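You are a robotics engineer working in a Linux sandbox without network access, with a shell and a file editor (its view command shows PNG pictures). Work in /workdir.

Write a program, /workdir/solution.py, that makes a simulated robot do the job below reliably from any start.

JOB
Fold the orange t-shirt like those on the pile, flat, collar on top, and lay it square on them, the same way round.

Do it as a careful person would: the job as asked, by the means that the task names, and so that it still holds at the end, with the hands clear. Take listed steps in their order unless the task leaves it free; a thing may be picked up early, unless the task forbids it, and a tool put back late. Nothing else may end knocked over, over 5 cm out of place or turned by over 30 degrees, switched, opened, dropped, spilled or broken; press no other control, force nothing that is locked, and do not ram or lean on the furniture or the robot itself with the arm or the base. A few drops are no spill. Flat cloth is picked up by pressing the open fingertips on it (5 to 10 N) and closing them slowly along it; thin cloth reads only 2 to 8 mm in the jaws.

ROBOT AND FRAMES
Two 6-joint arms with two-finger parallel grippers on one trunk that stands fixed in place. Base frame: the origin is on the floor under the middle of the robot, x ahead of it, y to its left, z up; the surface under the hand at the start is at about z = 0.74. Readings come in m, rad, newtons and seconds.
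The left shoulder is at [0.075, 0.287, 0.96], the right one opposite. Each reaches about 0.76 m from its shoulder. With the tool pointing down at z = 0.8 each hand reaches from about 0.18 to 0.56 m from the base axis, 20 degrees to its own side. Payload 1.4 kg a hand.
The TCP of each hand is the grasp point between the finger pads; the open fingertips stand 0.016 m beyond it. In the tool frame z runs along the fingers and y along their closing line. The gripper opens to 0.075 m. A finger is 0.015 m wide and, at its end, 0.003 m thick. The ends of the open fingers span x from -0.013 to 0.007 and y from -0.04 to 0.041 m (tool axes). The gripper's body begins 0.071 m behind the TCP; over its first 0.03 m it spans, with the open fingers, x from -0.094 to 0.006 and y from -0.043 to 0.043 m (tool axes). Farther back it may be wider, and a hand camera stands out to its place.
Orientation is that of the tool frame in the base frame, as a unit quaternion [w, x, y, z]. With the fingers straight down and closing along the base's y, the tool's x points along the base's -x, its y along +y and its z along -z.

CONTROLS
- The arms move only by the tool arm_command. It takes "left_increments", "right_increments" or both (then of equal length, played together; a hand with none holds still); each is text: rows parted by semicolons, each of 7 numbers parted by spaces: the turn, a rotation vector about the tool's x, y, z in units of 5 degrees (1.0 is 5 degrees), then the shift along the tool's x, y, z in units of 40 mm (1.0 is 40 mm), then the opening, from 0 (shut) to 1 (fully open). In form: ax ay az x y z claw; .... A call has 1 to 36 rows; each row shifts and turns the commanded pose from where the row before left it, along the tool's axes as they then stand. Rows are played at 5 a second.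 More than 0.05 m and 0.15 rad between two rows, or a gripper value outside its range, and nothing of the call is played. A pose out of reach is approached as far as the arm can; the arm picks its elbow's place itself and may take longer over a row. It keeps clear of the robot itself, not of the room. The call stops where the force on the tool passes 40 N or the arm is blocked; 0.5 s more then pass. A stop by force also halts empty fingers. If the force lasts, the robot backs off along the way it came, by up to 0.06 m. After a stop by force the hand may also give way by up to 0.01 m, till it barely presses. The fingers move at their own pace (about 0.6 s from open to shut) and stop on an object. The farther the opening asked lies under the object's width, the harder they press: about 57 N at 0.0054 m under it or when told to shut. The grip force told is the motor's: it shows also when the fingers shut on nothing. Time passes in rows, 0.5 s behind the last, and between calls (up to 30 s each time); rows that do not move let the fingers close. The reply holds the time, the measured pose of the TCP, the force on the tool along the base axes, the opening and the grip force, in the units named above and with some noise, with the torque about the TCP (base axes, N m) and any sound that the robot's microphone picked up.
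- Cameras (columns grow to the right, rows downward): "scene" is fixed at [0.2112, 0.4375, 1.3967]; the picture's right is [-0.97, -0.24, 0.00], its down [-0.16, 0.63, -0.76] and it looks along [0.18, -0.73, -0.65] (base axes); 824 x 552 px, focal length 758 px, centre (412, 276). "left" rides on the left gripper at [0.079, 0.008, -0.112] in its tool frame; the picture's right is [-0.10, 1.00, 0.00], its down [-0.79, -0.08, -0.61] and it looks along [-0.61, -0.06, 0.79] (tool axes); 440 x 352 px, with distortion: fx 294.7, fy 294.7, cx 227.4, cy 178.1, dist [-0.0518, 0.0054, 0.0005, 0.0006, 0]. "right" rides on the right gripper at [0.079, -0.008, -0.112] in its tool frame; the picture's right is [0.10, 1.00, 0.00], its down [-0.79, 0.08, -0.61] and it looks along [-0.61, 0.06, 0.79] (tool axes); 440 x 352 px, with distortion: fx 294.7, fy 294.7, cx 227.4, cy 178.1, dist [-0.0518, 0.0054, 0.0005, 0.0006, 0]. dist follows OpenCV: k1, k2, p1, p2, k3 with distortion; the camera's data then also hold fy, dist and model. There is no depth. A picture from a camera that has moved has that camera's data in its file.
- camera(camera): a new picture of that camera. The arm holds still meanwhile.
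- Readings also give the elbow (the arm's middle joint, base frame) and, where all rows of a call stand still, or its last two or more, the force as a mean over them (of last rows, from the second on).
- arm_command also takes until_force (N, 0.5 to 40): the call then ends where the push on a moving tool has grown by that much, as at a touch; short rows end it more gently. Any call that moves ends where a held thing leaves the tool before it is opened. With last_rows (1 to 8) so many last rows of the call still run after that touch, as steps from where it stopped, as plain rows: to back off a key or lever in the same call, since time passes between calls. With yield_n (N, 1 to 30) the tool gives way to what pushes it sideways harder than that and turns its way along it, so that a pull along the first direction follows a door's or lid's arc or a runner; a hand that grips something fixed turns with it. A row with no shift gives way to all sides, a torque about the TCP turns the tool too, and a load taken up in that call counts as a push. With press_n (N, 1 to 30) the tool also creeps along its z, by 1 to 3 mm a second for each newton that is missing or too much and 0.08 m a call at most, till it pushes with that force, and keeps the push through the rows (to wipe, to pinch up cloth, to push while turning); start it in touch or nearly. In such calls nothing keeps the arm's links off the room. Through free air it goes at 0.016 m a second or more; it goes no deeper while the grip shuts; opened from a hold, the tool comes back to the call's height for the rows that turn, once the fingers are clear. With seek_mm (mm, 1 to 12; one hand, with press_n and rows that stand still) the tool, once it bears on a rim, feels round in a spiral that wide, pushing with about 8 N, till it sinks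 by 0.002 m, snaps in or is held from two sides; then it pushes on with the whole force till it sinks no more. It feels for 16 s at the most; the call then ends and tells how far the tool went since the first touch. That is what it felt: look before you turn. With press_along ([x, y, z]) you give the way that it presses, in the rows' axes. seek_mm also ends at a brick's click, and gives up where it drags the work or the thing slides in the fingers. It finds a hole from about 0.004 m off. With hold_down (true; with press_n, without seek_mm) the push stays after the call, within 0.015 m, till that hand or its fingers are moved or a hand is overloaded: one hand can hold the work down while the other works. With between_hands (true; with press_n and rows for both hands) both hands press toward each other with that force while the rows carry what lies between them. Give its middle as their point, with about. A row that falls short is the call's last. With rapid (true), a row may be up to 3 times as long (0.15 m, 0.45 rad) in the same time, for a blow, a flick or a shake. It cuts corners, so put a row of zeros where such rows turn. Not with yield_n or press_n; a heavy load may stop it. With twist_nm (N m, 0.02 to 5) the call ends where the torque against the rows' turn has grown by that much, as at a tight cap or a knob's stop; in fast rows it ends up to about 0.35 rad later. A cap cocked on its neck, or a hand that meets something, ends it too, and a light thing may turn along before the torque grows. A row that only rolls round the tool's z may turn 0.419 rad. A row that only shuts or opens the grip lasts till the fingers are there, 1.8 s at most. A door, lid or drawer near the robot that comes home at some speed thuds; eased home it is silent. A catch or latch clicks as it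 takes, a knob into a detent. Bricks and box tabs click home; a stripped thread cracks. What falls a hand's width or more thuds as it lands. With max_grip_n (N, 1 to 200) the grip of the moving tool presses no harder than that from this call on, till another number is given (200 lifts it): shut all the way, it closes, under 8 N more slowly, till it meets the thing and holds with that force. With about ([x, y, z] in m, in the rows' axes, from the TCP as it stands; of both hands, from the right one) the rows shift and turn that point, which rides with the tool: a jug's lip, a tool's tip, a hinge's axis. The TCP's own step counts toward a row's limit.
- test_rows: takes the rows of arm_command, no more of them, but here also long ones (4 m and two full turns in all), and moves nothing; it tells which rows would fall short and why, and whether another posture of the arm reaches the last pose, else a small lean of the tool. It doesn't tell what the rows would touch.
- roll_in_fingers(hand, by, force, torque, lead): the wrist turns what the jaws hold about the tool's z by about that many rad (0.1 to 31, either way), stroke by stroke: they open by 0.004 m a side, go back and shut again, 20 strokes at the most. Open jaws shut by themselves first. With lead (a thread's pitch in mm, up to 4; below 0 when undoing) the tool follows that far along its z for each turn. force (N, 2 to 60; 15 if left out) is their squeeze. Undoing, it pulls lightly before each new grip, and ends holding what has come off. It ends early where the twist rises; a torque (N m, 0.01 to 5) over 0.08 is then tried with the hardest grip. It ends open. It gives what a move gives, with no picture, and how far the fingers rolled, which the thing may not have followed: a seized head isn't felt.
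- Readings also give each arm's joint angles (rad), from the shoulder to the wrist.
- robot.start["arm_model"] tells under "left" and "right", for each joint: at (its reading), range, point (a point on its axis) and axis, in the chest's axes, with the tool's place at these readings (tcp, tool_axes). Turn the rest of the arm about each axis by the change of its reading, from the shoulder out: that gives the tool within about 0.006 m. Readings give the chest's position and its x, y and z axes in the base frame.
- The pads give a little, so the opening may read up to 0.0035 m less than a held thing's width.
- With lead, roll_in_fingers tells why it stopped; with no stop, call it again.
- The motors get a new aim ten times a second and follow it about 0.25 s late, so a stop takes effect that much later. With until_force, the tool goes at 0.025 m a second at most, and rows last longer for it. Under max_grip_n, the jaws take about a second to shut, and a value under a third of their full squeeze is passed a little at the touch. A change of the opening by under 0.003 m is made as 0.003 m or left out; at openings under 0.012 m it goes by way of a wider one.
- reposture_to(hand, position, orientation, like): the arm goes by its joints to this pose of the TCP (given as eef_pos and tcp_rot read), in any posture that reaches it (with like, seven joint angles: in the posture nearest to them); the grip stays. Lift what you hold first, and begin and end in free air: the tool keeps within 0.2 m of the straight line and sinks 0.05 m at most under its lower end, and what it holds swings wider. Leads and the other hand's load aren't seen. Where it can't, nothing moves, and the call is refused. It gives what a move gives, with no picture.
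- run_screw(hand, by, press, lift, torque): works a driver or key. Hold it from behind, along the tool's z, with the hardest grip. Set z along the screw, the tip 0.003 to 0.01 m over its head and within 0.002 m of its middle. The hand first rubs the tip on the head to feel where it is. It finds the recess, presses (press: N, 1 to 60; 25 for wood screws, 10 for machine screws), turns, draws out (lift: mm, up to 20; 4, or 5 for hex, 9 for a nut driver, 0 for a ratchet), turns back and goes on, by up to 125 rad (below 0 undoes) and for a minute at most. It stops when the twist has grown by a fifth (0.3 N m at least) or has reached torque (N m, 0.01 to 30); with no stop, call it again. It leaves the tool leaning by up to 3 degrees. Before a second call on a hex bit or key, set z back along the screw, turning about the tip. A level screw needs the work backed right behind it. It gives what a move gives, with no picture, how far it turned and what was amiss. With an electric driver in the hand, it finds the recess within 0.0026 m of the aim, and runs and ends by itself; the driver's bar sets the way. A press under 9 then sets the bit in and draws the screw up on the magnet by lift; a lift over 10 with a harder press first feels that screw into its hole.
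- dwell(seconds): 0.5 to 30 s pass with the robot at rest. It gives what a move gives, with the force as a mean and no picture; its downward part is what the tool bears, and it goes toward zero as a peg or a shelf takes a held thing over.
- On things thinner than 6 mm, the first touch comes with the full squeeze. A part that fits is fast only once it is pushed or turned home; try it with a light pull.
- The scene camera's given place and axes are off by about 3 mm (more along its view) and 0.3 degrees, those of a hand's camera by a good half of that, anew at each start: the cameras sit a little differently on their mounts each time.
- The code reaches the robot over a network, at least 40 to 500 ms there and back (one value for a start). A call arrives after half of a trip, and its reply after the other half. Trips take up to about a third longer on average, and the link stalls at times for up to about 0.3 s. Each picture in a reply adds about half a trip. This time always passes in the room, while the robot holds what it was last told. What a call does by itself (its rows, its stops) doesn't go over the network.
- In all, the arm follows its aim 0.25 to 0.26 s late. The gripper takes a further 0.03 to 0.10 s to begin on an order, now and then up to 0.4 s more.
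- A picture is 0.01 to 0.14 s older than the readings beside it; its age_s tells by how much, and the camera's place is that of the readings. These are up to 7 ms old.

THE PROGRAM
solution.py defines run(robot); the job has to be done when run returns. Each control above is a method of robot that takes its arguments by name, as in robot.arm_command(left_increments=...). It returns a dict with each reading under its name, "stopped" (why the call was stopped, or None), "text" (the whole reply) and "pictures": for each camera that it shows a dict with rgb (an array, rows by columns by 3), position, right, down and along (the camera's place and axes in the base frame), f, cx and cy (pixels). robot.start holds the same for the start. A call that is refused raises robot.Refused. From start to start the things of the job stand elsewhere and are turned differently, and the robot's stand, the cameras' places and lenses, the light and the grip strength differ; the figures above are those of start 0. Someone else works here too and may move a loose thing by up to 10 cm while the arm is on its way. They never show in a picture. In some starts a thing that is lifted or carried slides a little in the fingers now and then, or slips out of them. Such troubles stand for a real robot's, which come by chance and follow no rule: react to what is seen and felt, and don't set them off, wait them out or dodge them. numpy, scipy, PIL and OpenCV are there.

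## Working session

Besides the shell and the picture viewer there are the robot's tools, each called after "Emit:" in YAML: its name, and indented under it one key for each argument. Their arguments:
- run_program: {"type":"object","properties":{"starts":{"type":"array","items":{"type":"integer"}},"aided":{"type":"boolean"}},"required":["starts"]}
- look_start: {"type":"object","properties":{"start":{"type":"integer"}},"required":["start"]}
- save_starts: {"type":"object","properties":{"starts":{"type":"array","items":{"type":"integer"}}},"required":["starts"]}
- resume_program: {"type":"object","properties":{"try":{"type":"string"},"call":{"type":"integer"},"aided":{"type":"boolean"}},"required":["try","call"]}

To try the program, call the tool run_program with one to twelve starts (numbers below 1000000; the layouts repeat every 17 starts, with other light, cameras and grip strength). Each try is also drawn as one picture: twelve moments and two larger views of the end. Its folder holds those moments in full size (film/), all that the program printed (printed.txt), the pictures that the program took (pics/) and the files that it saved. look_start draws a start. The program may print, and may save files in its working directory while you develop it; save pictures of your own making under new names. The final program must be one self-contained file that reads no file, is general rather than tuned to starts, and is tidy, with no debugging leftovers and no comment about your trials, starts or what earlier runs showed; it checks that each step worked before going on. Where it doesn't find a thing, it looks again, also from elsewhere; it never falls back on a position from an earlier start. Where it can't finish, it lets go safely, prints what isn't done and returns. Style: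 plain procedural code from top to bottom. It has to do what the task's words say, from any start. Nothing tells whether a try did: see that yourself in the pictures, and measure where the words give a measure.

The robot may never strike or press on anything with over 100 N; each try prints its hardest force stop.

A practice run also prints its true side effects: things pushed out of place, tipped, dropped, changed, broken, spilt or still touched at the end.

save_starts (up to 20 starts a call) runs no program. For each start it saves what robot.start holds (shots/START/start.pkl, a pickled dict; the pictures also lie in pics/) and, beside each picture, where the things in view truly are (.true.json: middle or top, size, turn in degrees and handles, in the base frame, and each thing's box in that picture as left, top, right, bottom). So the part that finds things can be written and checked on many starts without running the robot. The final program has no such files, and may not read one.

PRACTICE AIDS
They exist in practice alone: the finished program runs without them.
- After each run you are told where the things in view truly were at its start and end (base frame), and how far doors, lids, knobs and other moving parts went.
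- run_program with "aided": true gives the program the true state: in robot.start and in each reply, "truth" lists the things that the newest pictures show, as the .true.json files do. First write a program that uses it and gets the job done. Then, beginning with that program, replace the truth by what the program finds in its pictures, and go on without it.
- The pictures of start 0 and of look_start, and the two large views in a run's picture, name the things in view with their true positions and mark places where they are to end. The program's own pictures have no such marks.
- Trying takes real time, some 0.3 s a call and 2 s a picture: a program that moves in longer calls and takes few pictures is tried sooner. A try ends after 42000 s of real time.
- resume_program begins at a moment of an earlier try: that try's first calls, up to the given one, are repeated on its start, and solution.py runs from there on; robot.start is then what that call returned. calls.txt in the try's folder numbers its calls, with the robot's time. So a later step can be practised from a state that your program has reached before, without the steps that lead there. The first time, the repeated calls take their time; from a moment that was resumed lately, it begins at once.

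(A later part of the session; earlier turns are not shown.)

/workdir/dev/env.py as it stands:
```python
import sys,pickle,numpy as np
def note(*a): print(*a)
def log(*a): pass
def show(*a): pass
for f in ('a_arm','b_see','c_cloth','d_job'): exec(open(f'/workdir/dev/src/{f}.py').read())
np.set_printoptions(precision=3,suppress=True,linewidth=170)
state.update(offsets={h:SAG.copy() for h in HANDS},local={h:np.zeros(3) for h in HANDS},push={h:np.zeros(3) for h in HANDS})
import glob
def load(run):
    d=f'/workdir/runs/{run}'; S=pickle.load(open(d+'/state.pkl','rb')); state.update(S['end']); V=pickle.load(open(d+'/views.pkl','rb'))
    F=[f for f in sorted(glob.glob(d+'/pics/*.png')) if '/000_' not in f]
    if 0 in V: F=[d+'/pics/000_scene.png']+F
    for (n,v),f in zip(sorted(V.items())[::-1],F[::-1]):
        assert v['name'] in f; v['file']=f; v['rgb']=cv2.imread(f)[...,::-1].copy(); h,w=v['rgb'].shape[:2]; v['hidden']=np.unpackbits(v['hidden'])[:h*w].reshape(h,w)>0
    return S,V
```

```bash
cd /workdir/dev; python3 fin2.py /tmp/f.png 360 '088*'; python3 t49.py '088*'; wc -l ../solution.py; cmp ../solution.py old/final_088.py && echo same
```

```text
088_start114 [229. 202. 229. 202.  -0. 183. 199. 202.] 
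088_start115 [243. 215. 242. 214.   4. 188. 212. 210.] 
088_start116 [233. 202. 235. 200.  -2. 192. 196. 197.] 
088_start117 [259. 226. 244. 214.  10. 195. 210. 214.] 
088_start118 [241. 237. 241. 236.  -2. 210. 228. 236.] 
088_start119 [241. 232. 240. 231.   2. 200. 218. 232.] 
088_start120 [243. 218. 243. 218.   0. 195. 216. 217.] 
088_start121 [248. 218. 248. 218.   0. 200. 208. 216.] 
088_start122 [229. 213. 227. 212.  -2. 190. 207. 208.] 
088_start123 [253. 230. 244. 228.   5. 196. 213. 228.] 
088_start124 [245. 222. 240. 220.  -4. 195. 213. 221.] 
088_start125 [235. 209. 234. 210.   3. 194. 203. 209.] 
mean [242. 219. 239. 217.   1. 195. 210. 216.] sd [ 9. 11.  6. 10.  4.  6.  8. 11.]
1151 ../solution.py
same
```

View /tmp/f.png

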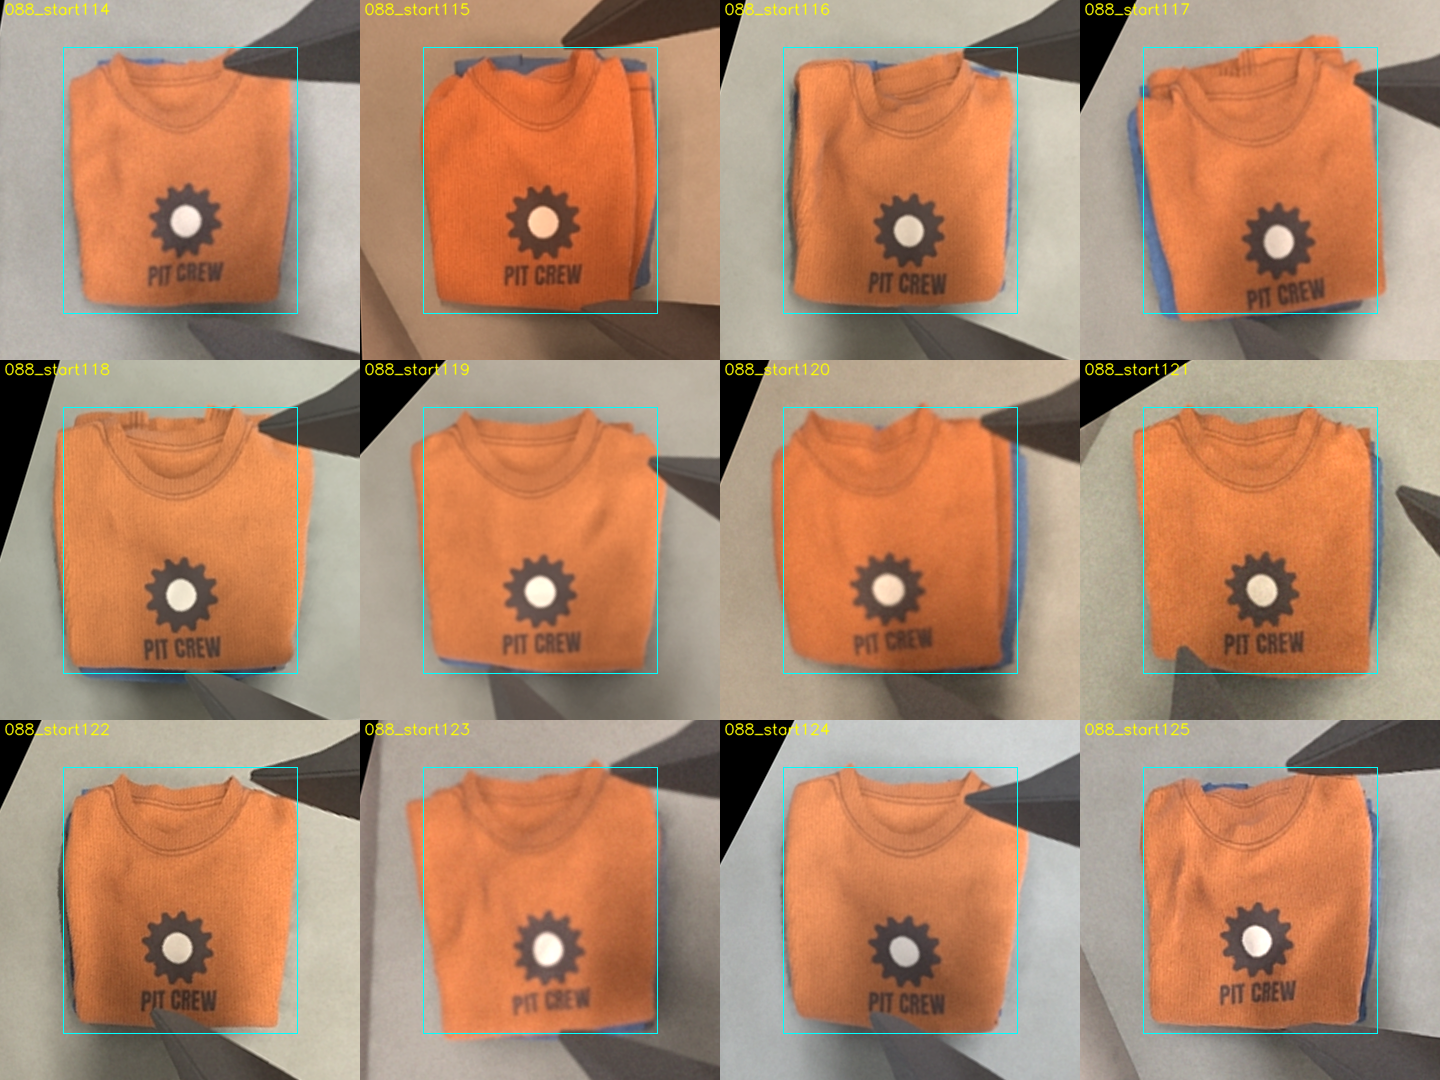

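```bash
cd /workdir/dev; cat fin2.py; cat t49.py; ls /workdir; ls /workdir/runs 2>/dev/null | tail -15
```

```text
# fin2.py out size runs... : final top views of final builds, rectified about the pile found in the first look
from env import *
import glob,json
from fake import PILES
out,S=sys.argv[1],int(sys.argv[2]); ims=[]
for d in [k for a in sys.argv[3:] for k in sorted(glob.glob('/workdir/runs/'+a))]:
    run=d.split('/')[-1]; f=sorted(glob.glob(d+'/pics/*left.png'))[-1]; p=json.load(open(f[:-3]+'json')); p['rgb']=cv2.imread(f)[...,::-1].copy()
    v=make_view('x',p); q=PILES[int(run.split('start')[1])%17]; fr=np.array([q[0],q[1],np.radians(q[2]),1]); pose=v['pose']
    m=(orange(v['rgb'])|blue(v['rgb'])).astype('u1'); h=0.165
    def remap(im,fr,h,S):
        G=placed(np.stack(np.meshgrid(np.linspace(h,-h,S),np.linspace(h,-h,S),indexing='ij'),-1),fr)
        pix=project(v,np.concatenate([G,np.full((S,S,1),0.79)],-1),pose).astype('f4'); return cv2.remap(im,pix[...,0],pix[...,1],cv2.INTER_CUBIC),G
    M,G=remap(m,fr,0.22,220)
    if M.sum()<3000: continue
    fr[:2]=G[M>0].mean(0); im,_=remap(v['rgb'],fr,h,S); im=np.clip(im*(235.0/np.percentile(im,98)),0,255).astype('u1')
    r=np.array([[.122,.1075],[.122,-.1075],[-.122,-.1075],[-.122,.1075]])
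    cv2.polylines(im,[np.round((h-r[:,::-1])/2/h*S).astype('i4')],True,(0,255,255),1)
    cv2.putText(im,run,(4,14),0,0.5,(255,255,0),1,cv2.LINE_AA); ims.append(im[...,::-1])
cols=4 if len(ims)>6 else 3
rows=[np.hstack(ims[i:i+cols]) for i in range(0,len(ims),cols)]; W=max(r.shape[1] for r in rows)
cv2.imwrite(out,np.vstack([np.pad(r,((0,0),(0,W-r.shape[1]),(0,0))) for r in rows]))
# widths of the shirt in the last picture (on the pile) and before the draw
from env import *
import glob,json,re
from fake import PILES
def extents(f,z,yaw0,at=None):
    p=json.load(open(f[:-3]+'json')); p['rgb']=cv2.imread(f)[...,::-1].copy(); v=make_view('x',p)
    m=cv2.morphologyEx(orange(v['rgb']).astype('u1'),cv2.MORPH_OPEN,np.ones((3,3),'u1')); c=max(cv2.findContours(m,cv2.RETR_EXTERNAL,cv2.CHAIN_APPROX_NONE)[0],key=cv2.contourArea)[:,0]
    W=on_plane(rays(v,c+0.5),v['pose'],z)[0]; Q=within(W,np.r_[W.mean(0),np.radians(yaw0),1])*1000
    a=min(np.arange(-12,12.1,0.5),key=lambda a:np.ptp(within(Q,np.r_[0,0,np.radians(a),1]),axis=0).prod()); Q2=within(Q,np.r_[0,0,np.radians(a),1])
    lo=Q[:,0].min(); st=[np.ptp(Q[np.abs(Q[:,0]-lo-s)<12,1]) for s in (35,110,185)]
    return np.r_[np.ptp(Q,axis=0),np.ptp(Q2,axis=0),a,st].round()
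A=[]
for d in [k for a in sys.argv[1:] for k in sorted(glob.glob('/workdir/runs/'+a))]:
    run=d.split('/')[-1]; f=sorted(glob.glob(d+'/pics/*left.png'))[-1]
    if 'neither' in open(d+'/printed.txt').read(): continue
    e=extents(f,0.795,PILES[int(run.split('start')[1])%17][2]); A.append(e); s=''
    try: s=[l for l in open(d+'/log.txt') if 'fit strip' in l][-1]; s=(np.array(re.findall(r'\[(.*?)\]',s)[1].split(),float)*1000).round()
    except Exception: pass
    print(run,e,s)
print('mean',np.mean(A,0).round(),'sd',np.std(A,0).round())
__pycache__
dev
pics
runs
shots
solution.py
start0
085_start109
086_start108
087_start107
088_start114
088_start115
088_start116
088_start117
088_start118
088_start119
088_start120
088_start121
088_start122
088_start123
088_start124
088_start125
```

```bash
cd /workdir/runs; ls 088_start120 088_start120/film; for s in 115 117 118 120; do echo == $s; cat 088_start$s/printed.txt; done; cd /workdir; sed -n '/^def draw_on_pile/,$p' dev/src/d_job.py
```

```text
088_start120:
calls.txt
film
film.png
pics
printed.txt
solution.py

088_start120/film:
00_0s.png
01_20s.png
02_39s.png
03_51s.png
04_69s.png
05_93s.png
06_113s.png
07_135s.png
08_171s.png
09_191s.png
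10_230s.png
11_266s.png
== 115
The t-shirt lies folded on the pile.
== 117
The t-shirt lies folded on the pile.
== 118
Not done: the folded t-shirt does not lie square on the pile (it is off by up to 2.6 cm and 1 degrees).
== 120
Not done: the folded t-shirt does not lie square on the pile (it is off by up to 2.7 cm and 0 degrees).
def draw_on_pile(shirt, pile):
    """Pinch the edge that faces the pile, draw the shirt steeply up on to the pile and lay it down about its far edge.

    Hanging free, the shirt would fall open. The pinch lies toward the collar, or the hem's corner would get tucked
    under; so the shirt trails the hand a little aslant. If the pile's top shirt slides along, this one follows it
    part of the way.
    """
    frame, place, half = shirt["frame"], pile["frame"], shirt["outline"][1, 1]
    yaw, repeats = np.degrees(place[2]), min(state["repeats"], 2)
    held = np.array([0.02, half - 0.052 - 0.005 * repeats])
    grasp = plan_pinches({"left": (placed(held, frame), np.degrees(frame[2]) - 90)}, OPEN, 2.5)["left"]
    start, radius = within(grasp["spot"], place), half + held[1] + 0.01
    line = held[0] - 0.016 - 0.22 * within(placed([0, -0.1], frame), place)[0]

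    def goal(across, height, lean=0):
        along = np.interp(across, [start[1] + 0.015, start[1] + 0.08, 0, 0.07], [start[0], line, line, held[0] - 0.006])
        return np.r_[placed([along, across], place), TABLE + height], tool(yaw, lean, yaw + 90), 0.0

    way = [(start[1] - 0.01, 0.045), (start[1] - 0.01, 0.08), (start[1] + 0.005, 0.115, 6),
           (-0.17, radius - 0.03, 12), (-0.095, radius - 0.014, 15), (-0.072, radius - 0.008, 15),
           (-0.041, radius + 0.018, 15), (-0.031, radius + 0.021, 15), (-0.02, radius + 0.017, 15)]
    path = plan({"left": [goal(*point) for point in way]}, {"left": (4, 1, 1)})["left"]
    travel(poses_for({"left": goal_over(grasp, 0.11)}))
    move({"left": hover(grasp, 0.05)})
    view = take_view("left")
    tell("start", None)  #D
    check_place(view, shirt, orange, TABLE + 0.012, 0.68)
    check_place(view, pile, blue, PILE_TOP - 0.008, 0.45)
    pinch({"left": grasp}, 0.065 * np.sum((grasp["spot"] - shoulder("left")[:2]) ** 2) - 0.004)
    move({"left": [pinch_pose(grasp, TABLE + 0.015, 0.0)] + path[:2] + path[1:2]}, 0.02)
    note("gap", gap_of("left"))  #D
    if gap_of("left") < 0.0057 - 0.001 * repeats:
        move({"left": [path[0]] + [pinch_pose(grasp, TABLE + 0.015, gap) for gap in (0.0, 0.05, 0.05)]}, 0.02)
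        raise Trouble("the left hand has not got all layers of the shirt")
    move({"left": path[2:5]}, 0.012)
    move({"left": path[5:]}, 0.007)
    check_hold(["left"])
    pivot = 0.6 * slide_of(pile) - half
    note("off", "slide", round((pivot + half) / 0.6, 3)); tell("high", None)  #D
    lay = [goal(pivot + drawn + radius * np.cos(np.radians(slope)), 0.045 + radius * np.sin(np.radians(slope)), lean)
           for slope, drawn, lean in ((54, -0.006, 14), (48, -0.004, 11), (40, -0.001, 6), (30, 0.004, 0),
                                      (18, 0.008, 0), (8, 0.009, 0), (2, 0.009, 0))]
    tip, axes, _ = lay[-1]
    away = [(tip + 0.024 * heading(yaw + 90) + high * UP, axes, 0.052) for high in (0, 0.005, 0.03, 0.08)]
    path = plan({"left": lay + away}, {"left": (4, 1, 1)})["left"]
    move({"left": path[:len(lay)]}, 0.006)
    move({"left": path[len(lay):]}, 0.03)


def pat_flat(shirt):
    """Press down the puffed fold, and the hump that the pinch has left, with the open fingertips."""
    frame, (length, width) = shirt["frame"], shirt["outline"][2]
    spots = [(0.025 - length, across, OPEN) for across in (-0.04, 0, 0.04)]
    spots += [(along, width - 0.045, 0.03) for along in (-0.015, 0.02, 0.055)]

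    def goal(along, across, gap, height):
        return np.r_[placed([along, across], frame), PILE_TOP + height], tool(np.degrees(frame[2])), gap

    heights = 0.075, 0.04, 0.016, 0.004, 0.004, 0.035, 0.075
    travel(poses_for({"left": goal(*spots[0], 0.13)}))
    move(plan({"left": [goal(*spots[0], 0.08)] * 2}, UPRIGHT))
    make_up_lag("left")
    for spot in spots:
        move(plan({"left": [goal(*spot, height) for height in heights]}, UPRIGHT))
        if spot in (spots[2], spots[4]): tell("top")  #D


# ---------------------------------------------------------------- the job

def offset_from(frame, goal):
    """How far a frame lies off a goal: along it, across it, and in degrees."""
    return np.r_[within(frame, goal), np.degrees(wrapped(frame[2] - goal[2]))]


def attempt(step, *arguments):
    """Do a step; if it fails, let go, so that the next look tells what is left to do."""
    try:
        step(*arguments)
        state["repeats"] = 0
    except Trouble as trouble:
        print(f"Trying again: {trouble}.")
        state["repeats"] += 1
        let_go()


def fold(shirt, half_width):
    """Fold in the left side, the right side and the upper half; a look after each step tells which is next."""
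    for _ in range(10):
        state["shirt"] = shirt  #D
        frame = shirt["frame"]
        if shirt["form"] == "flat":
            attempt(fold_side, shirt, 1, work_frame(frame), half_width)
        elif shirt["form"] == "half":
            attempt(fold_side, shirt, -1, frame, half_width)
        elif not HEM_RANGE[0] < frame[0] < HEM_RANGE[1]:
            attempt(slide_strip, frame)
        else:
            attempt(fold_in_half, shirt)
        shirt = find_again(frame)
        show()  #D
        if shirt["form"] == "folded":
            return shirt
    raise Trouble("the folds keep failing")


def beside(pile, table):
    """The frame next to the pile from which the shirt is drawn on to it; table holds the x of its two edges."""
    frame = np.r_[placed([0, -0.28], pile["frame"]), pile["frame"][2:]]
    corners = placed(pile["outline"], frame)[:, 0]
    shift = max(0.0, table[0] - 0.025 - corners.min()) + min(0.0, table[1] - corners.max())
    return np.r_[placed([shift / np.cos(frame[2]), 0], frame), frame[2:]]


def lay_on_pile(shirt, table):
    """Slide the folded shirt beside the pile, the same way round, and draw it on to the pile."""
    slides = 0
    for _ in range(10):
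        state["shirt"] = shirt  #D
        pile = find_pile()
        goal = beside(pile, table)
        off = np.abs(offset_from(shirt["frame"], goal))
        note("stage", offset_from(shirt["frame"], goal))  #D
        if (off > np.array([0.02, 0.018, 5]) + min(slides, 2) * np.array([0.01, 0.004, 7])).any():
            attempt(slide_folded, shirt["frame"], goal, 0.002 * min(slides, 2))
            shirt, slides = find_folded_shirt(goal[:2]), slides + 1
        else:
            attempt(draw_on_pile, shirt, pile)
            shirt = find_folded_shirt(goal[:2] if state["repeats"] else pile["seen at"])
        if shirt["raised"]:
            tell("top", None)  #D
            return shirt
    raise Trouble("the shirt does not get on to the pile")


def check_square(shirt, pile):
    """Compare the shirt's edges, size and way round with those of the shirt under it."""
    along, across, degrees = offset_from(shirt["frame"], pile["frame"])
    note("off", "pile", offset_from(shirt["frame"], pile["frame"]), shirt["outline"][2] * 2); tell("end", None)  #D
    larger = shirt["outline"][2] - pile["outline"][2]
    worst = np.max([np.abs([along, across]) + np.abs(larger), 2 * np.abs(larger)])
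    if worst > 0.025 or abs(degrees) > 12:
        raise Trouble(f"it is off by up to {100 * worst:.1f} cm and {abs(degrees):.0f} degrees")


def run(robot):
    begin(robot)
    undone = "the t-shirt is neither folded nor on the pile"
    try:
        shirt = find_shirt()
        reach = placed(SHIRT, shirt["frame"])[:, 0]
        table = reach.min() - 0.035, reach.max() + 0.07
        half_width = np.clip(find_pile()["outline"][1, 1], 0.098, 0.108)
        park()
        state.update(half_width=half_width, table=table)  #D
        shirt = fold(shirt, half_width)
        undone = "the folded t-shirt does not lie square on the pile"
        pat_flat(lay_on_pile(shirt, table))
        check_square(find_folded_shirt(state["pile"]["seen at"]), state["pile"])
        print("The t-shirt lies folded on the pile.")
    except (Trouble, robot.Refused) as trouble:
        print(f"Not done: {undone} ({trouble}).")
        with suppress(Trouble, robot.Refused):
            let_go()
```

View /workdir/runs/088_start120/film.png

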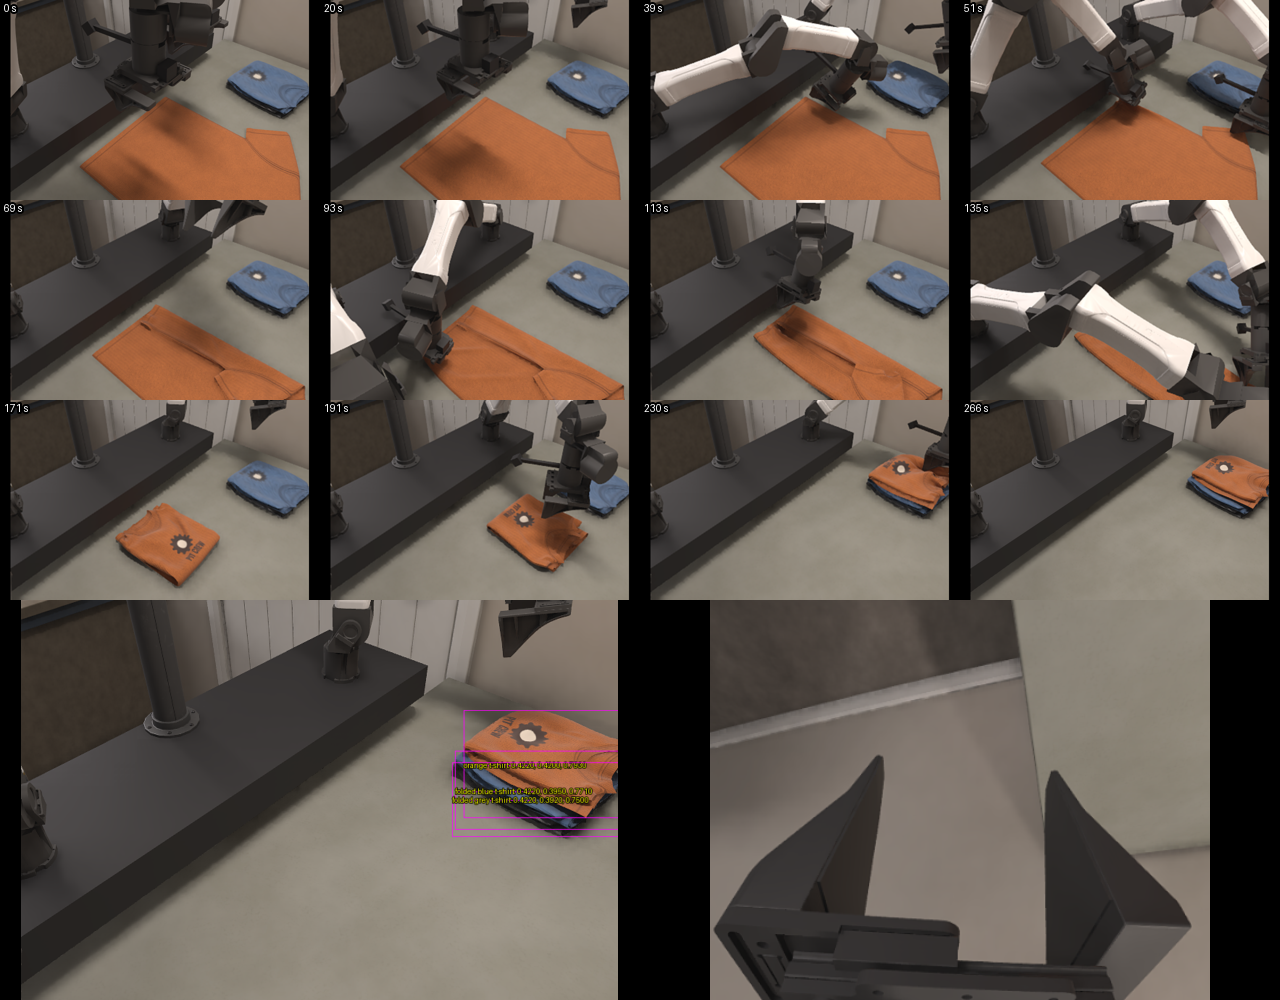

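View /workdir/runs/088_start117/film.png

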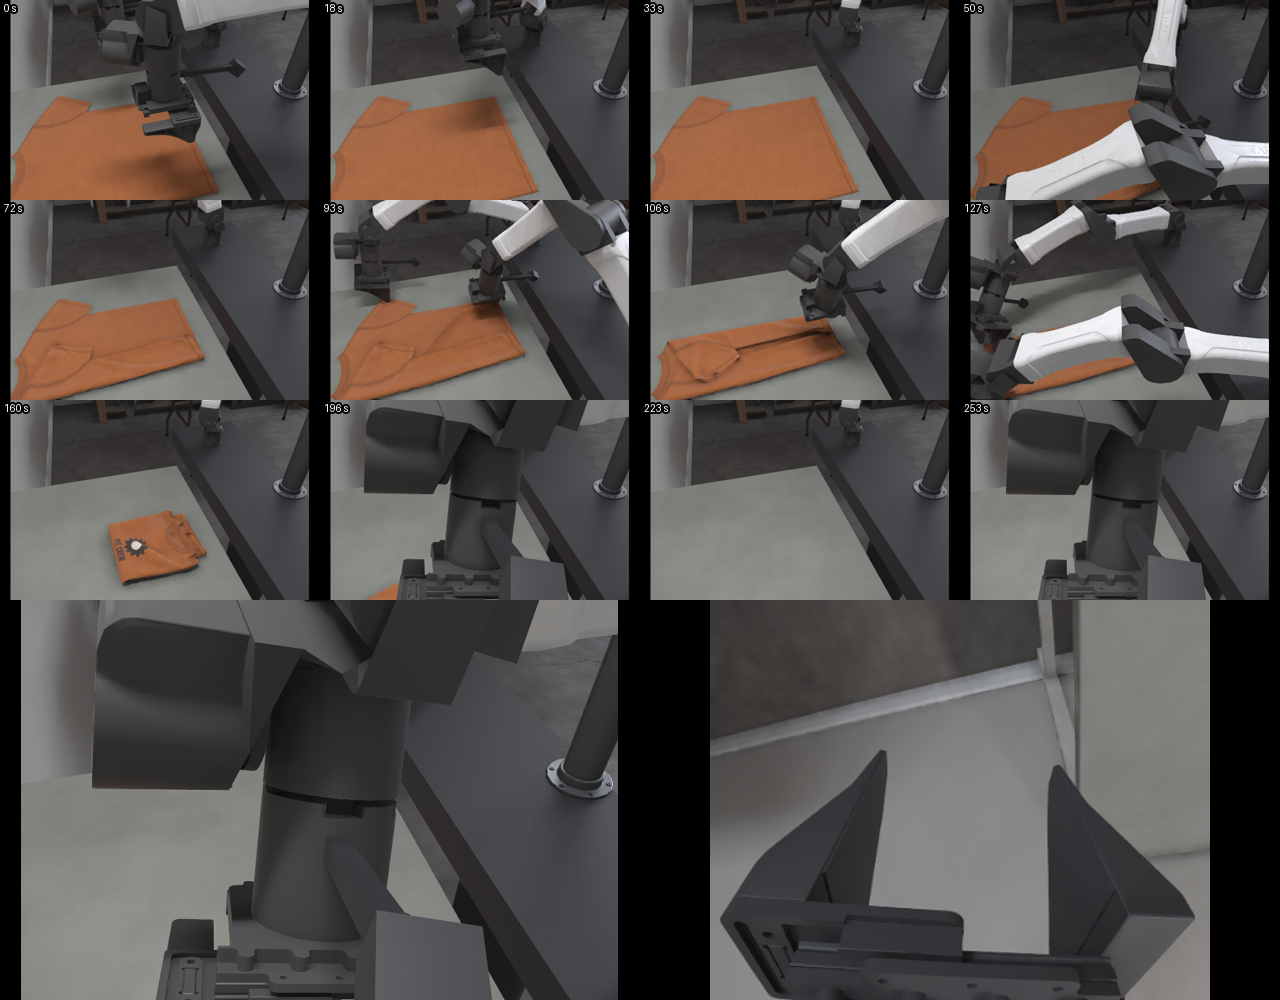

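```bash
cd /workdir/dev; sed -n '1,/^def draw_on_pile/p' src/d_job.py
```

```text
# ---------------------------------------------------------------- finding the shirt and the pile

WORK_VIEWS = np.array([(0.45, -0.03), (0.39, -0.1), (0.48, 0.05)])
PILE_VIEWS = np.array([(0.43, 0.4), (0.33, 0.48), (0.52, 0.32), (0.45, 0.1)])


def find_shirt():
    """Find the flat shirt from high and low with both hands' cameras, and set the arms' readings right by it."""
    scene = make_view("scene", state["robot"].start["pictures"]["scene"])
    for target in WORK_VIEWS:
        views = []
        for hand in HANDS:
            park([OTHER[hand]])
            views.append(look_at(hand, target))
            travel({hand: (np.array([0.27, 0.07 * SIDE[hand], 0.96]), tool(0), OPEN)})
            views.append(take_view(hand))
        park()
        frame, _ = search(votes_for(views, orange, CLOTH), SHIRT, np.arange(-180, 180, 4))
        frame, offsets, misses = calibrate(views + [scene], frame)
        note("survey", frame, [round(share_on([miss]), 2) for miss in misses])  #D
        if min(share_on([miss]) for miss in misses[:-1]) > 0.5:
            state["offsets"] = offsets
            return {"form": "flat", "frame": frame, "outline": SHIRT}
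        scene = take_view("scene")
    raise Trouble("the orange t-shirt is not found lying flat")


def find_again(frame):
    """Tell how far the shirt, last seen at frame, has been folded, and where it lies."""
    for target in WORK_VIEWS:
        views = look_with_both(target)
        votes = votes_for(views, orange, CLOTH)
        found = {form: search_form(votes, form, np.degrees(frame[2]) + np.arange(-24, 25, 3)) for form in FORMS}
        note("forms", np.array([area for _, area in found.values()]))  #D
        form = max(found, key=lambda name: found[name][1])
        shirt = fit_form(views, form, np.r_[found[form][0][:3], frame[3]])
        if shirt["match"] > 0.45:
            shirt["frame"][2] += np.pi * (form == "folded")
            return shirt
    raise Trouble("the shirt is out of shape")


def print_share(view, colour, frame, height):
    """How much of the place where a folded shirt has its print, toward the fold, is not of the shirt's colour."""
    spots = placed(np.mgrid[-0.07:-0.035:0.005, -0.015:0.016:0.005].reshape(2, -1).T, frame)
    where, shown = pixels_of(view, np.c_[spots, np.full(len(spots), height)])
    return np.mean(shown & ~colour(view["rgb"])[where])


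def find_folded(colour, targets, near, raised_at):
    """Look down on one target after the other for a folded shirt, and once more if it lies not so near to the target.

    raised_at(place) tells how far above the table it would lie there. Returns None if it is not found.
    """
    for target in targets:
        for again in (False, True):
            view = look_at("left", target)
            frame, area = search_form(votes_for([view], colour, TABLE + 0.03), "folded", np.arange(-90, 90, 4))
            if area < 0.005 or again or np.linalg.norm(frame[:2] - target) < near:
                break
            target = frame[:2]
        if area > 0.02:
            raised = raised_at(frame[:2])
            fits = [fit_form([view], "folded", frame + [0, 0, k * np.pi / 2, 0], colour, raised) for k in range(4)]
            shares = [print_share(view, colour, fit["frame"], TABLE + 0.02 + raised) for fit in fits]
            found = fits[np.argmax(shares)]
            found["frame"][2] = wrapped(found["frame"][2])
            note("folded", found["frame"], round(found["match"], 2), np.array(shares))  #D
            if found["match"] > 0.35 and max(shares) > 0.25:
                return found | {"seen at": target, "raised": raised}
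    return None


def find_pile():
    targets = [state["pile"]["seen at"], *PILE_VIEWS] if "pile" in state else PILE_VIEWS
    pile = find_folded(blue, targets, 0.025, lambda place: PILE_TOP - TABLE - 0.02)
    if pile is None:
        raise Trouble("the pile is not found")
    state["pile"] = pile
    return pile


def find_folded_shirt(target):
    def raised_at(place):
        return (PILE_TOP - TABLE) * (np.linalg.norm(place - state["pile"]["frame"][:2]) < 0.12)

    shirt = find_folded(orange, [target, WORK_VIEWS[2], state["pile"]["seen at"]], 0.1, raised_at)
    if shirt is None:
        raise Trouble("the shirt is not found neatly folded")
    return shirt


def check_place(view, thing, colour, height, least):
    """Make sure that a folded shirt still fills its place in the view, and nothing else of its colour shows."""
    votes = votes_for([view], colour, height)
    inside = (np.abs(within(GRID, thing["frame"])) < thing["outline"][2]).all(-1) & (votes != 0)
    note("place", (np.sum(inside & (votes > 0)) + 10) / (np.sum(inside | (votes > 0)) + 10))  #D
    if np.sum(inside & (votes > 0)) + 10 < least * (np.sum(inside | (votes > 0)) + 10):
        raise Trouble("a shirt is no longer where it was seen")


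# ---------------------------------------------------------------- folding

# Places (along, across) by which a side can be taken, the best first.
HEM_HOLDS = [(0.014, 0.158), (0.026, 0.158), (0.038, 0.158), (0.05, 0.158)]
SLEEVE_HOLDS = [(0.376, 0.251), (0.345, 0.233), (0.4, 0.222), (0.315, 0.214), (0.42, 0.188)]


def choose_hold(hand, holds, frame, side, lean):
    """The first of these places that the hand can reach, and the pinch for it."""
    for along, across in holds:
        wish = placed([along, side * across], frame), np.degrees(frame[2]) - 90 * side
        with suppress(Trouble):
            return (along, across), plan_pinches({hand: wish}, 0.045, lean)[hand]
    raise Trouble(f"the shirt is out of the {hand} hand's reach")


def fold_side(shirt, side, goal, half_width):
    """Take a side by hem corner and cuff, draw the shirt to the goal frame, and lay that side over."""
    far, near = HANDS[::side]
    frame, yaw = shirt["frame"], np.degrees(goal[2])
    held, grasps = {}, {}
    held[near], grasps[near] = choose_hold(near, HEM_HOLDS, frame, side, 3.5)
    held[far], grasps[far] = choose_hold(far, SLEEVE_HOLDS, frame, side, 0.5)

    def arc(hand, share, at=goal, taut=0.0):
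        along, across = held[hand]
        radius, angle = across - half_width - 0.0025 + TAPER[side] * (0.45 - along), np.pi * share
        inward = radius * (1 - np.cos(angle) - taut)
        landing = 0.012 if hand == near else 0.014 + 0.006 * (side < 0)
        height = TABLE + 0.008 + (landing - 0.008) * share + (0.9 if hand == near else 0.8) * radius * np.sin(angle)
        axes = grasps[hand]["axes"] if hand == far else tool(yaw, 22, yaw + 90 * side)
        return np.r_[placed([along + TAPER[side] * inward, side * (across - inward)], at), height], axes, 0.0

    fixed = (20, 20, 20)
    waiting = np.r_[placed([0.33, 0], frame)[0], 0.4 * side, 0.86], tool(0, 25), 0.045
    past_stand = np.maximum(goal_over(grasps[near], 0.04)[0], [0.215, -1, 0]), tool(yaw, -28), 0.045
    ready = poses_for({near: (past_stand[0] + 0.04 * UP, *past_stand[1:])}) | poses_for({far: waiting})
    travel(ready)
    move(plan({near: [past_stand] * 2}))
    settle(near, shirt)
    move({near: hover(grasps[near])})
    pinch({near: grasps[near]}, 0.006)
    aside = poses_for({near: arc(near, 0.08, frame), far: goal_over(grasps[far], 0.026)}, {far: fixed})[near]
    above = poses_for({far: goal_over(grasps[far], 0.07)})[far]
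    move({near: [pinch_pose(grasps[near], TABLE + 0.01, 0.0), aside],
          far: [ready[far]] * 2 + [above] + hover(grasps[far])})
    check_hold([near])
    settle(far, shirt)
    pinch({far: grasps[far]}, back=0.005)
    if np.any(goal != frame):
        move(plan({hand: [arc(hand, 0.1, frame)] + [arc(hand, 0.2, frame + f * (goal - frame), 0.08 * f)
                                                    for f in np.linspace(0, 1, 6)] for hand in held}), 0.03)
        check_hold(HANDS)
        show()  #D
        shares = np.linspace(0.3, 1, 7)
    else:
        shares = np.linspace(0, 1, 9)[1:]
    move(plan({hand: [arc(hand, share) for share in shares] for hand in held}), 0.035)
    for hand in held:
        make_up_lag(hand)
    move(plan({hand: brush_off(*arc(hand, 1)[:2], heading(yaw - 90 * side)) for hand in held}))


def work_frame(frame):
    """Where the flat shirt is drawn to, as far as a pull on its left side can: straight ahead and near."""
    if frame[1] + 0.3 * frame[2] > -0.02:
        return frame
    nearest = placed(SHIRT[[0, -1]], frame)[:, 0].min()
    sideways = -frame[1]
    along = np.clip(max(0.225, nearest - 0.012) - frame[0], -0.6 * max(sideways, 0), 0.2 * max(sideways, 0))
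    return np.array([frame[0] + along, 0, 0, frame[3]])


def fold_in_half(shirt):
    """Take the shoulders and roll the upper half low over the lower one, so that the sleeves stay inside.

    The upper half is laid a little to the left, as drawing the shirt on to the pile will shift it back.
    """
    frame, yaw = shirt["frame"], np.degrees(shirt["frame"][2])
    held = {hand: shirt["outline"][corner] - [0.018, 0.032 * SIDE[hand]] for hand, corner in zip(HANDS, (2, -3))}
    wishes = {hand: (placed(held[hand], frame), yaw + 180 + 45 * SIDE[hand]) for hand in HANDS}
    grasps = plan_pinches(wishes, 0.055, 0, (2, 8, 0.5))
    start, end, aside = held["left"][0], 0.05, shirt["outline"][-1, 1] - shirt["outline"][-3, 1] + 0.008
    way = [(start - 0.002, 0.02, 0), (start - 0.015, 0.05, 0.05), (start - 0.05, 0.075, 0.2), (start - 0.1, 0.085, 0.4),
           (start - 0.155, 0.085, 0.6), (start - 0.21, 0.085, 0.8), (start - 0.26, 0.085, 0.9),
           (end + 0.1, 0.075, 1), (end + 0.05, 0.06, 1), (end + 0.015, 0.04, 1), (end, 0.02, 1)]

    def goal(hand, along, height, turned):
        across = held[hand][1] + 0.004 * SIDE[hand] * min(1, 3 * turned) + aside * turned
        axes = tool(yaw - SIDE[hand] * (45 + 90 * turned), 40 - 25 * turned)
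        return np.r_[placed([along, across], frame), TABLE + height], axes, 0.0

    travel(poses_for({hand: goal_over(grasps[hand], 0.07) for hand in HANDS}))
    move({hand: hover(grasps[hand], 0.032) for hand in HANDS})
    for hand in HANDS:
        settle(hand, shirt, 0.012)
    pinch(grasps, 0.009, 0.014)
    move({hand: [pinch_pose(grasps[hand], TABLE, 0.0)] for hand in HANDS})
    paths = plan({hand: [goal(hand, *point) for point in way]
                  + brush_off(*goal(hand, *way[-1])[:2], heading(yaw + 180 - 60 * SIDE[hand]))
                  for hand in HANDS}, smooth=4)
    move({hand: path[:len(way)] for hand, path in paths.items()}, 0.035)
    for hand in HANDS:
        make_up_lag(hand)
    move({hand: path[len(way):] for hand, path in paths.items()})


# ---------------------------------------------------------------- moving the folded shirt

HEM_RANGE = 0.168, 0.225
UPRIGHT = {"left": (8, 4, 1)}


def slide(way, surface, lengthwise):
    """Press the left hand's open fingertips on the shirt, and lead them through (x, y, turn in rad) points.

    As far as the wrist allows, the fingertips stand side by side across the shirt, clear of its collar.
    """
    way = np.array(way)
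    rolls = way[:, 2] - np.radians([bearing(point[:2] - shoulder("left")[:2]) for point in way])
    easiest, slack = -(rolls.max() + rolls.min()) / 2, max(0.0, 1.7 - np.ptp(rolls) / 2)
    yaws = np.degrees(way[:, 2] + easiest + np.clip(wrapped(2 * (lengthwise - easiest)) / 2, -slack, slack))

    def goal(k, height):
        return np.r_[way[k, :2], surface + height], tool(yaws[k]), OPEN

    travel(poses_for({"left": goal(0, 0.11)}))
    move(plan({"left": [goal(0, 0.06)] * 2}, UPRIGHT))
    make_up_lag("left")
    move(plan({"left": [goal(0, height) for height in (0.04, 0.02, 0.008, 0.002)]}, UPRIGHT))
    move(plan({"left": [goal(k, 0.002) for k in range(1, len(way))]}, UPRIGHT), 0.025)
    move(plan({"left": [goal(-1, height) for height in (0.05, 0.11)]}, UPRIGHT))


def slide_strip(frame):
    """Slide the shirt lengthwise by its leading part, till both its hem and its shoulders are within reach."""
    far = np.clip(frame[0], HEM_RANGE[0] + 0.02, HEM_RANGE[1] - 0.011) - frame[0]
    start = placed([0.3 if far > 0 else 0.14, 0], frame)
    shift = (far + 0.008 * np.sign(far)) * heading(np.degrees(frame[2]))[:2]
    slide([np.r_[start + share * shift, 0] for share in (0, 0.5, 1)], TABLE - 0.002, frame[2])


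def slide_folded(frame, goal, firmer):
    """Slide and turn the folded shirt on the table; a large turn is made where the table has room for it.

    The lower half lags in a turn, so the hand turns too far and comes back with the upper half.
    """
    angle = wrapped(goal[2] - frame[2])
    beyond = angle + np.clip(angle, -0.16, 0.16)
    points = [np.r_[frame[:2], 0], np.r_[goal[:2], beyond], np.r_[goal[:2], angle + 0.2 * (beyond - angle)]]
    if abs(angle) > np.pi / 4:
        points.insert(1, np.array([0.42, 0.02, beyond]))
    way = [points[0]]
        count = int(max(np.linalg.norm(b[:2] - a[:2]) / 0.025, abs(b[2] - a[2]) / 0.14)) + 1
        way += list(np.linspace(a, b, count + 1)[1:])
    slide(way, TABLE - 0.003 - firmer, frame[2])


def slide_of(pile):
    """How far to the left of its known place the left hand's camera sees the pile's top shirt, by its left edge."""
    view, beyond = take_view("left"), np.arange(-0.03, 0.06, 0.0005)
    spots = np.stack(np.meshgrid(np.arange(0, 0.051, 0.01), pile["outline"][1, 1] - 0.005 + beyond, indexing="ij"), -1)
    where, shown = pixels_of(view, np.dstack([placed(spots, pile["frame"]), np.full(spots.shape[:2], PILE_TOP)]))
    votes = np.where(blue(view["rgb"]), 1, orange(view["rgb"]) - 1)[where] * shown
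    return max(0.0, np.median(beyond[votes.cumsum(1).argmax(1)]))


def draw_on_pile(shirt, pile):
```

```bash
cd /workdir/dev; cat src/c_cloth.py; cat mk.sh final.sh; ls src; ls
```

```text
# ---------------------------------------------------------------- handling cloth

def plan_pinches(wishes, gap, lean=0.0, weights=(1, 8, 0.7)):
    """Pinches of edges for (spot, inward heading) wishes: one finger stands on spot, the other one closes toward it.

    Leaning outward, the hand puts more of its push on the outer finger. A repeated step leans a little differently.
    """
    goals, lean = {}, lean + (0, -2, 2)[state["repeats"] % 3]
    for hand, (spot, inward) in wishes.items():
        easy = 0.6 * bearing(spot - shoulder(hand)[:2])
        axes = tool(easy + (inward - easy) % 180 - 90, lean, inward)
        goals[hand] = [(np.r_[spot, TABLE + height] - heading(inward) * opening / 2, axes, opening)
                       for height, opening in ((0.04, gap), (-0.005, gap), (-0.005, 0.0))]
    grasps = {}
    for hand, poses in plan(goals, dict.fromkeys(goals, weights), 20).items():
        spot, inward = wishes[hand]
        axes = poses[1][1]
        across = unit(axes[:, 1] * [1, 1, 0]) * np.sign(axes[:, 1] @ heading(inward))
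        grasps[hand] = {"spot": np.array(spot), "axes": axes, "across": across, "gap": gap,
                        "outward": unit(spot - shoulder(hand)[:2])}
        log("   pinch", hand, np.round(spot, 3), "change", round(bearing(across) - inward), "lean", np.degrees(axes[2, 1]).round(), "tilt", np.degrees(np.arcsin(axes[2, 0])).round())  #D
    return grasps


def pinch_pose(grasp, height, gap=None, back=0.0):
    gap = grasp["gap"] if gap is None else gap
    tip = np.r_[grasp["spot"] - back * grasp["outward"], height] - grasp["across"] * gap / 2
    return tcp_for(tip, grasp["axes"], gap), grasp["axes"], gap


def goal_over(grasp, height):
    return tip_of(pinch_pose(grasp, TABLE + height)), grasp["axes"], grasp["gap"]


def poses_for(goals, weights=None):
    return {hand: path[0] for hand, path in plan({hand: [goal] for hand, goal in goals.items()}, weights).items()}


def hover(grasp, height=0.026):
    return [pinch_pose(grasp, TABLE + height)] * 2


def make_up_lag(hand):
    state["push"][hand] = state["command"][hand][0] - read_pose(hand)[0]


def settle(hand, shirt, spread=0.02):
    """Close over an edge of the shirt, see by how much the hand is off the place where it is thought to be."""
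    view = take_view(hand)
    edges, height = edges_of(view, orange(view["rgb"]), 3), FORMS[shirt["form"]][2]
    near = np.linalg.norm(on_plane(edges[0], camera_pose(view), height)[0] - true_pose(hand)[0][:2], axis=1) < 0.11
    edges, outline = (edges[0][near], edges[1][near]), placed(shirt["outline"], shirt["frame"])
    error, misses = fit_edges([edges], lambda x: ([camera_pose(view, error=x)], outline),
                              np.array([0.008] * 3 + [spread, spread, 0.0005]), height, 0.03)
    note("settle", hand, (error[3:5] * 1000).round(), round(share_on(misses), 2), len(misses[0]))  #D
    if len(misses[0]) < 25 or share_on(misses) < 0.4 or np.linalg.norm(error[3:]) > 0.055 * share_on(misses):
        raise Trouble(f"the shirt's edge is not under the {hand} hand")
    state["local"][hand] = error[3:]


def pinch(grasps, press=0.005, back=0.0):
    """From hovering, press the open fingertips on the table, and shut them with the inner one staying where it is.

    The fingertips of a stretched arm creep outward under the push; they are held back by so much.
    """
    feeling = dict(grasps)
    for hand in grasps:
        make_up_lag(hand)
    move({hand: [pinch_pose(grasp, TABLE + z, None, back / 3) for z in (0.012, 0.003, -0.004)]
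          for hand, grasp in grasps.items()})
    for depth in (0.004, 0.009, 0.014, 0.019):
        for hand in list(feeling):
            height = tip_of(true_pose(hand))[2] - TABLE
            log("   touch", hand, round(height * 1000, 1), depth)  #D
            if height + depth > 0.004:
                state["local"][hand][2] += 0.001 - height
                state["push"][hand][2] = np.clip(state["push"][hand][2], -0.004, 0)
                del feeling[hand]
        if not feeling:
            break
        move({hand: [pinch_pose(grasp, TABLE - depth - 0.005, None, back / 3)] for hand, grasp in feeling.items()})
    move({hand: [pinch_pose(grasp, TABLE - press, grasp["gap"] * (1 - shut), back * min(1, 0.5 + shut))
                 for shut in np.r_[np.linspace(0, 1, 8), 1]] for hand, grasp in grasps.items()})
    for hand in grasps:
        state["push"][hand] = np.zeros(3)
    check_hold(grasps, 0.0011)


def check_hold(hands, least=0.0007):
    for hand in hands:
        if gap_of(hand) < least:
            raise Trouble(f"the {hand} hand has no hold of the shirt")


def brush_off(tip, axes, onward):
    """Goals that let go at tip and stroke the pinched bit of cloth flat on the way out, rising clear of the stand."""
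    return [(np.maximum(tip + onward * far + UP * high, [STAND_FRONT + 0.06 if high > 0.01 else 0, -1, 0]), axes, 0.014)
            for far, high in ((0, 0), (0, 0), (0.015, 0.002), (0.03, 0.005), (0.036, 0.03), (0.036, 0.07))]


def let_go():
    """Open the hands where they are, raise those that are low, and take them aside."""
    for hand in HANDS:
        state["push"][hand] = np.zeros(3)
        position, axes, held = true_pose(hand)
        if position[2] < 0.9:
            gap, eased = max(held, 0.03), position + 0.004 * UP
            clear = np.maximum(tip_of((position, axes, gap)) + 0.09 * UP, [0.24, -1, 0])
            with suppress(Trouble):
                move({hand: [(eased, axes, held)] + [(eased, axes, gap)] * 3 + [(position + 0.03 * UP, axes, gap)]})
            with suppress(Trouble):
                move(plan({hand: [(clear, axes, gap)]}))
    park()
#!/bin/sh
# mk.sh [experiment|-] [run call] : dev build; the state is that at the call's end (commands) with what was known before the next call
cd /workdir/dev/src; cat a_arm.py b_see.py c_cloth.py d_job.py dbg.py > /workdir/solution.py
if [ -n "$1" ] && [ "$1" != - ]; then cat "$1" >> /workdir/solution.py; fi
if [ -n "$2" ]; then python3 - "$2" "$3" >> /workdir/solution.py <<'P'
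import sys,pickle,base64
S=pickle.load(open(f'/workdir/runs/{sys.argv[1]}/state.pkl','rb')); n=int(sys.argv[2])
a,b=S[n]; s={**(b or S['end']),**{k:a[k] for k in ('command','local','push')}}
print(f"RESUME=({n},{base64.b64encode(pickle.dumps(s))!r})")
P
fi
#!/bin/sh
cd /workdir/dev/src; cat a_arm.py b_see.py c_cloth.py d_job.py | grep -v '#D$' > /workdir/solution.py
a_arm.py
b_see.py
c_cloth.py
d_job.py
dbg.py
x50.py
x51.py
x52.py
x53.py
x60.py
x61.py
x62.py
x63.py
x64.py
x70.py
x71.py
x72.py
x73.py
x74.py
x75.py
x76.py
camerr.py
crop.py
e1.py
e2.py
e3.py
ed.py
env.py
fake.py
fin.py
fin2.py
final.sh
fins.py
gm_left.npy
gm_right.npy
kin.py
lb.py
lg.sh
lib.py
lib0.py
lib1.py
lib2.py
log.pkl
mk.sh
mont.py
old
ov.py
src
state.pkl
t.py
t10.py
t11.py
t12.py
t13.py
t14.py
t15.py
t16.py
t17.py
t18.py
t19.py
t2.py
t20.py
t21.py
t22.py
t23.py
t24.py
t25.py
t26.py
t27.py
t28.py
t29.py
t3.py
t30.py
t31.py
t32.py
t33.py
t34.py
t35.py
t36.py
t4.py
t40.py
t41.py
t42.py
t43.py
t44.py
t45.py
t46.py
t47.py
t48.py
t49.py
t5.py
t50.py
t51.py
t6.py
t7.py
t8.py
t9.py
var.sh
vis0.py
```

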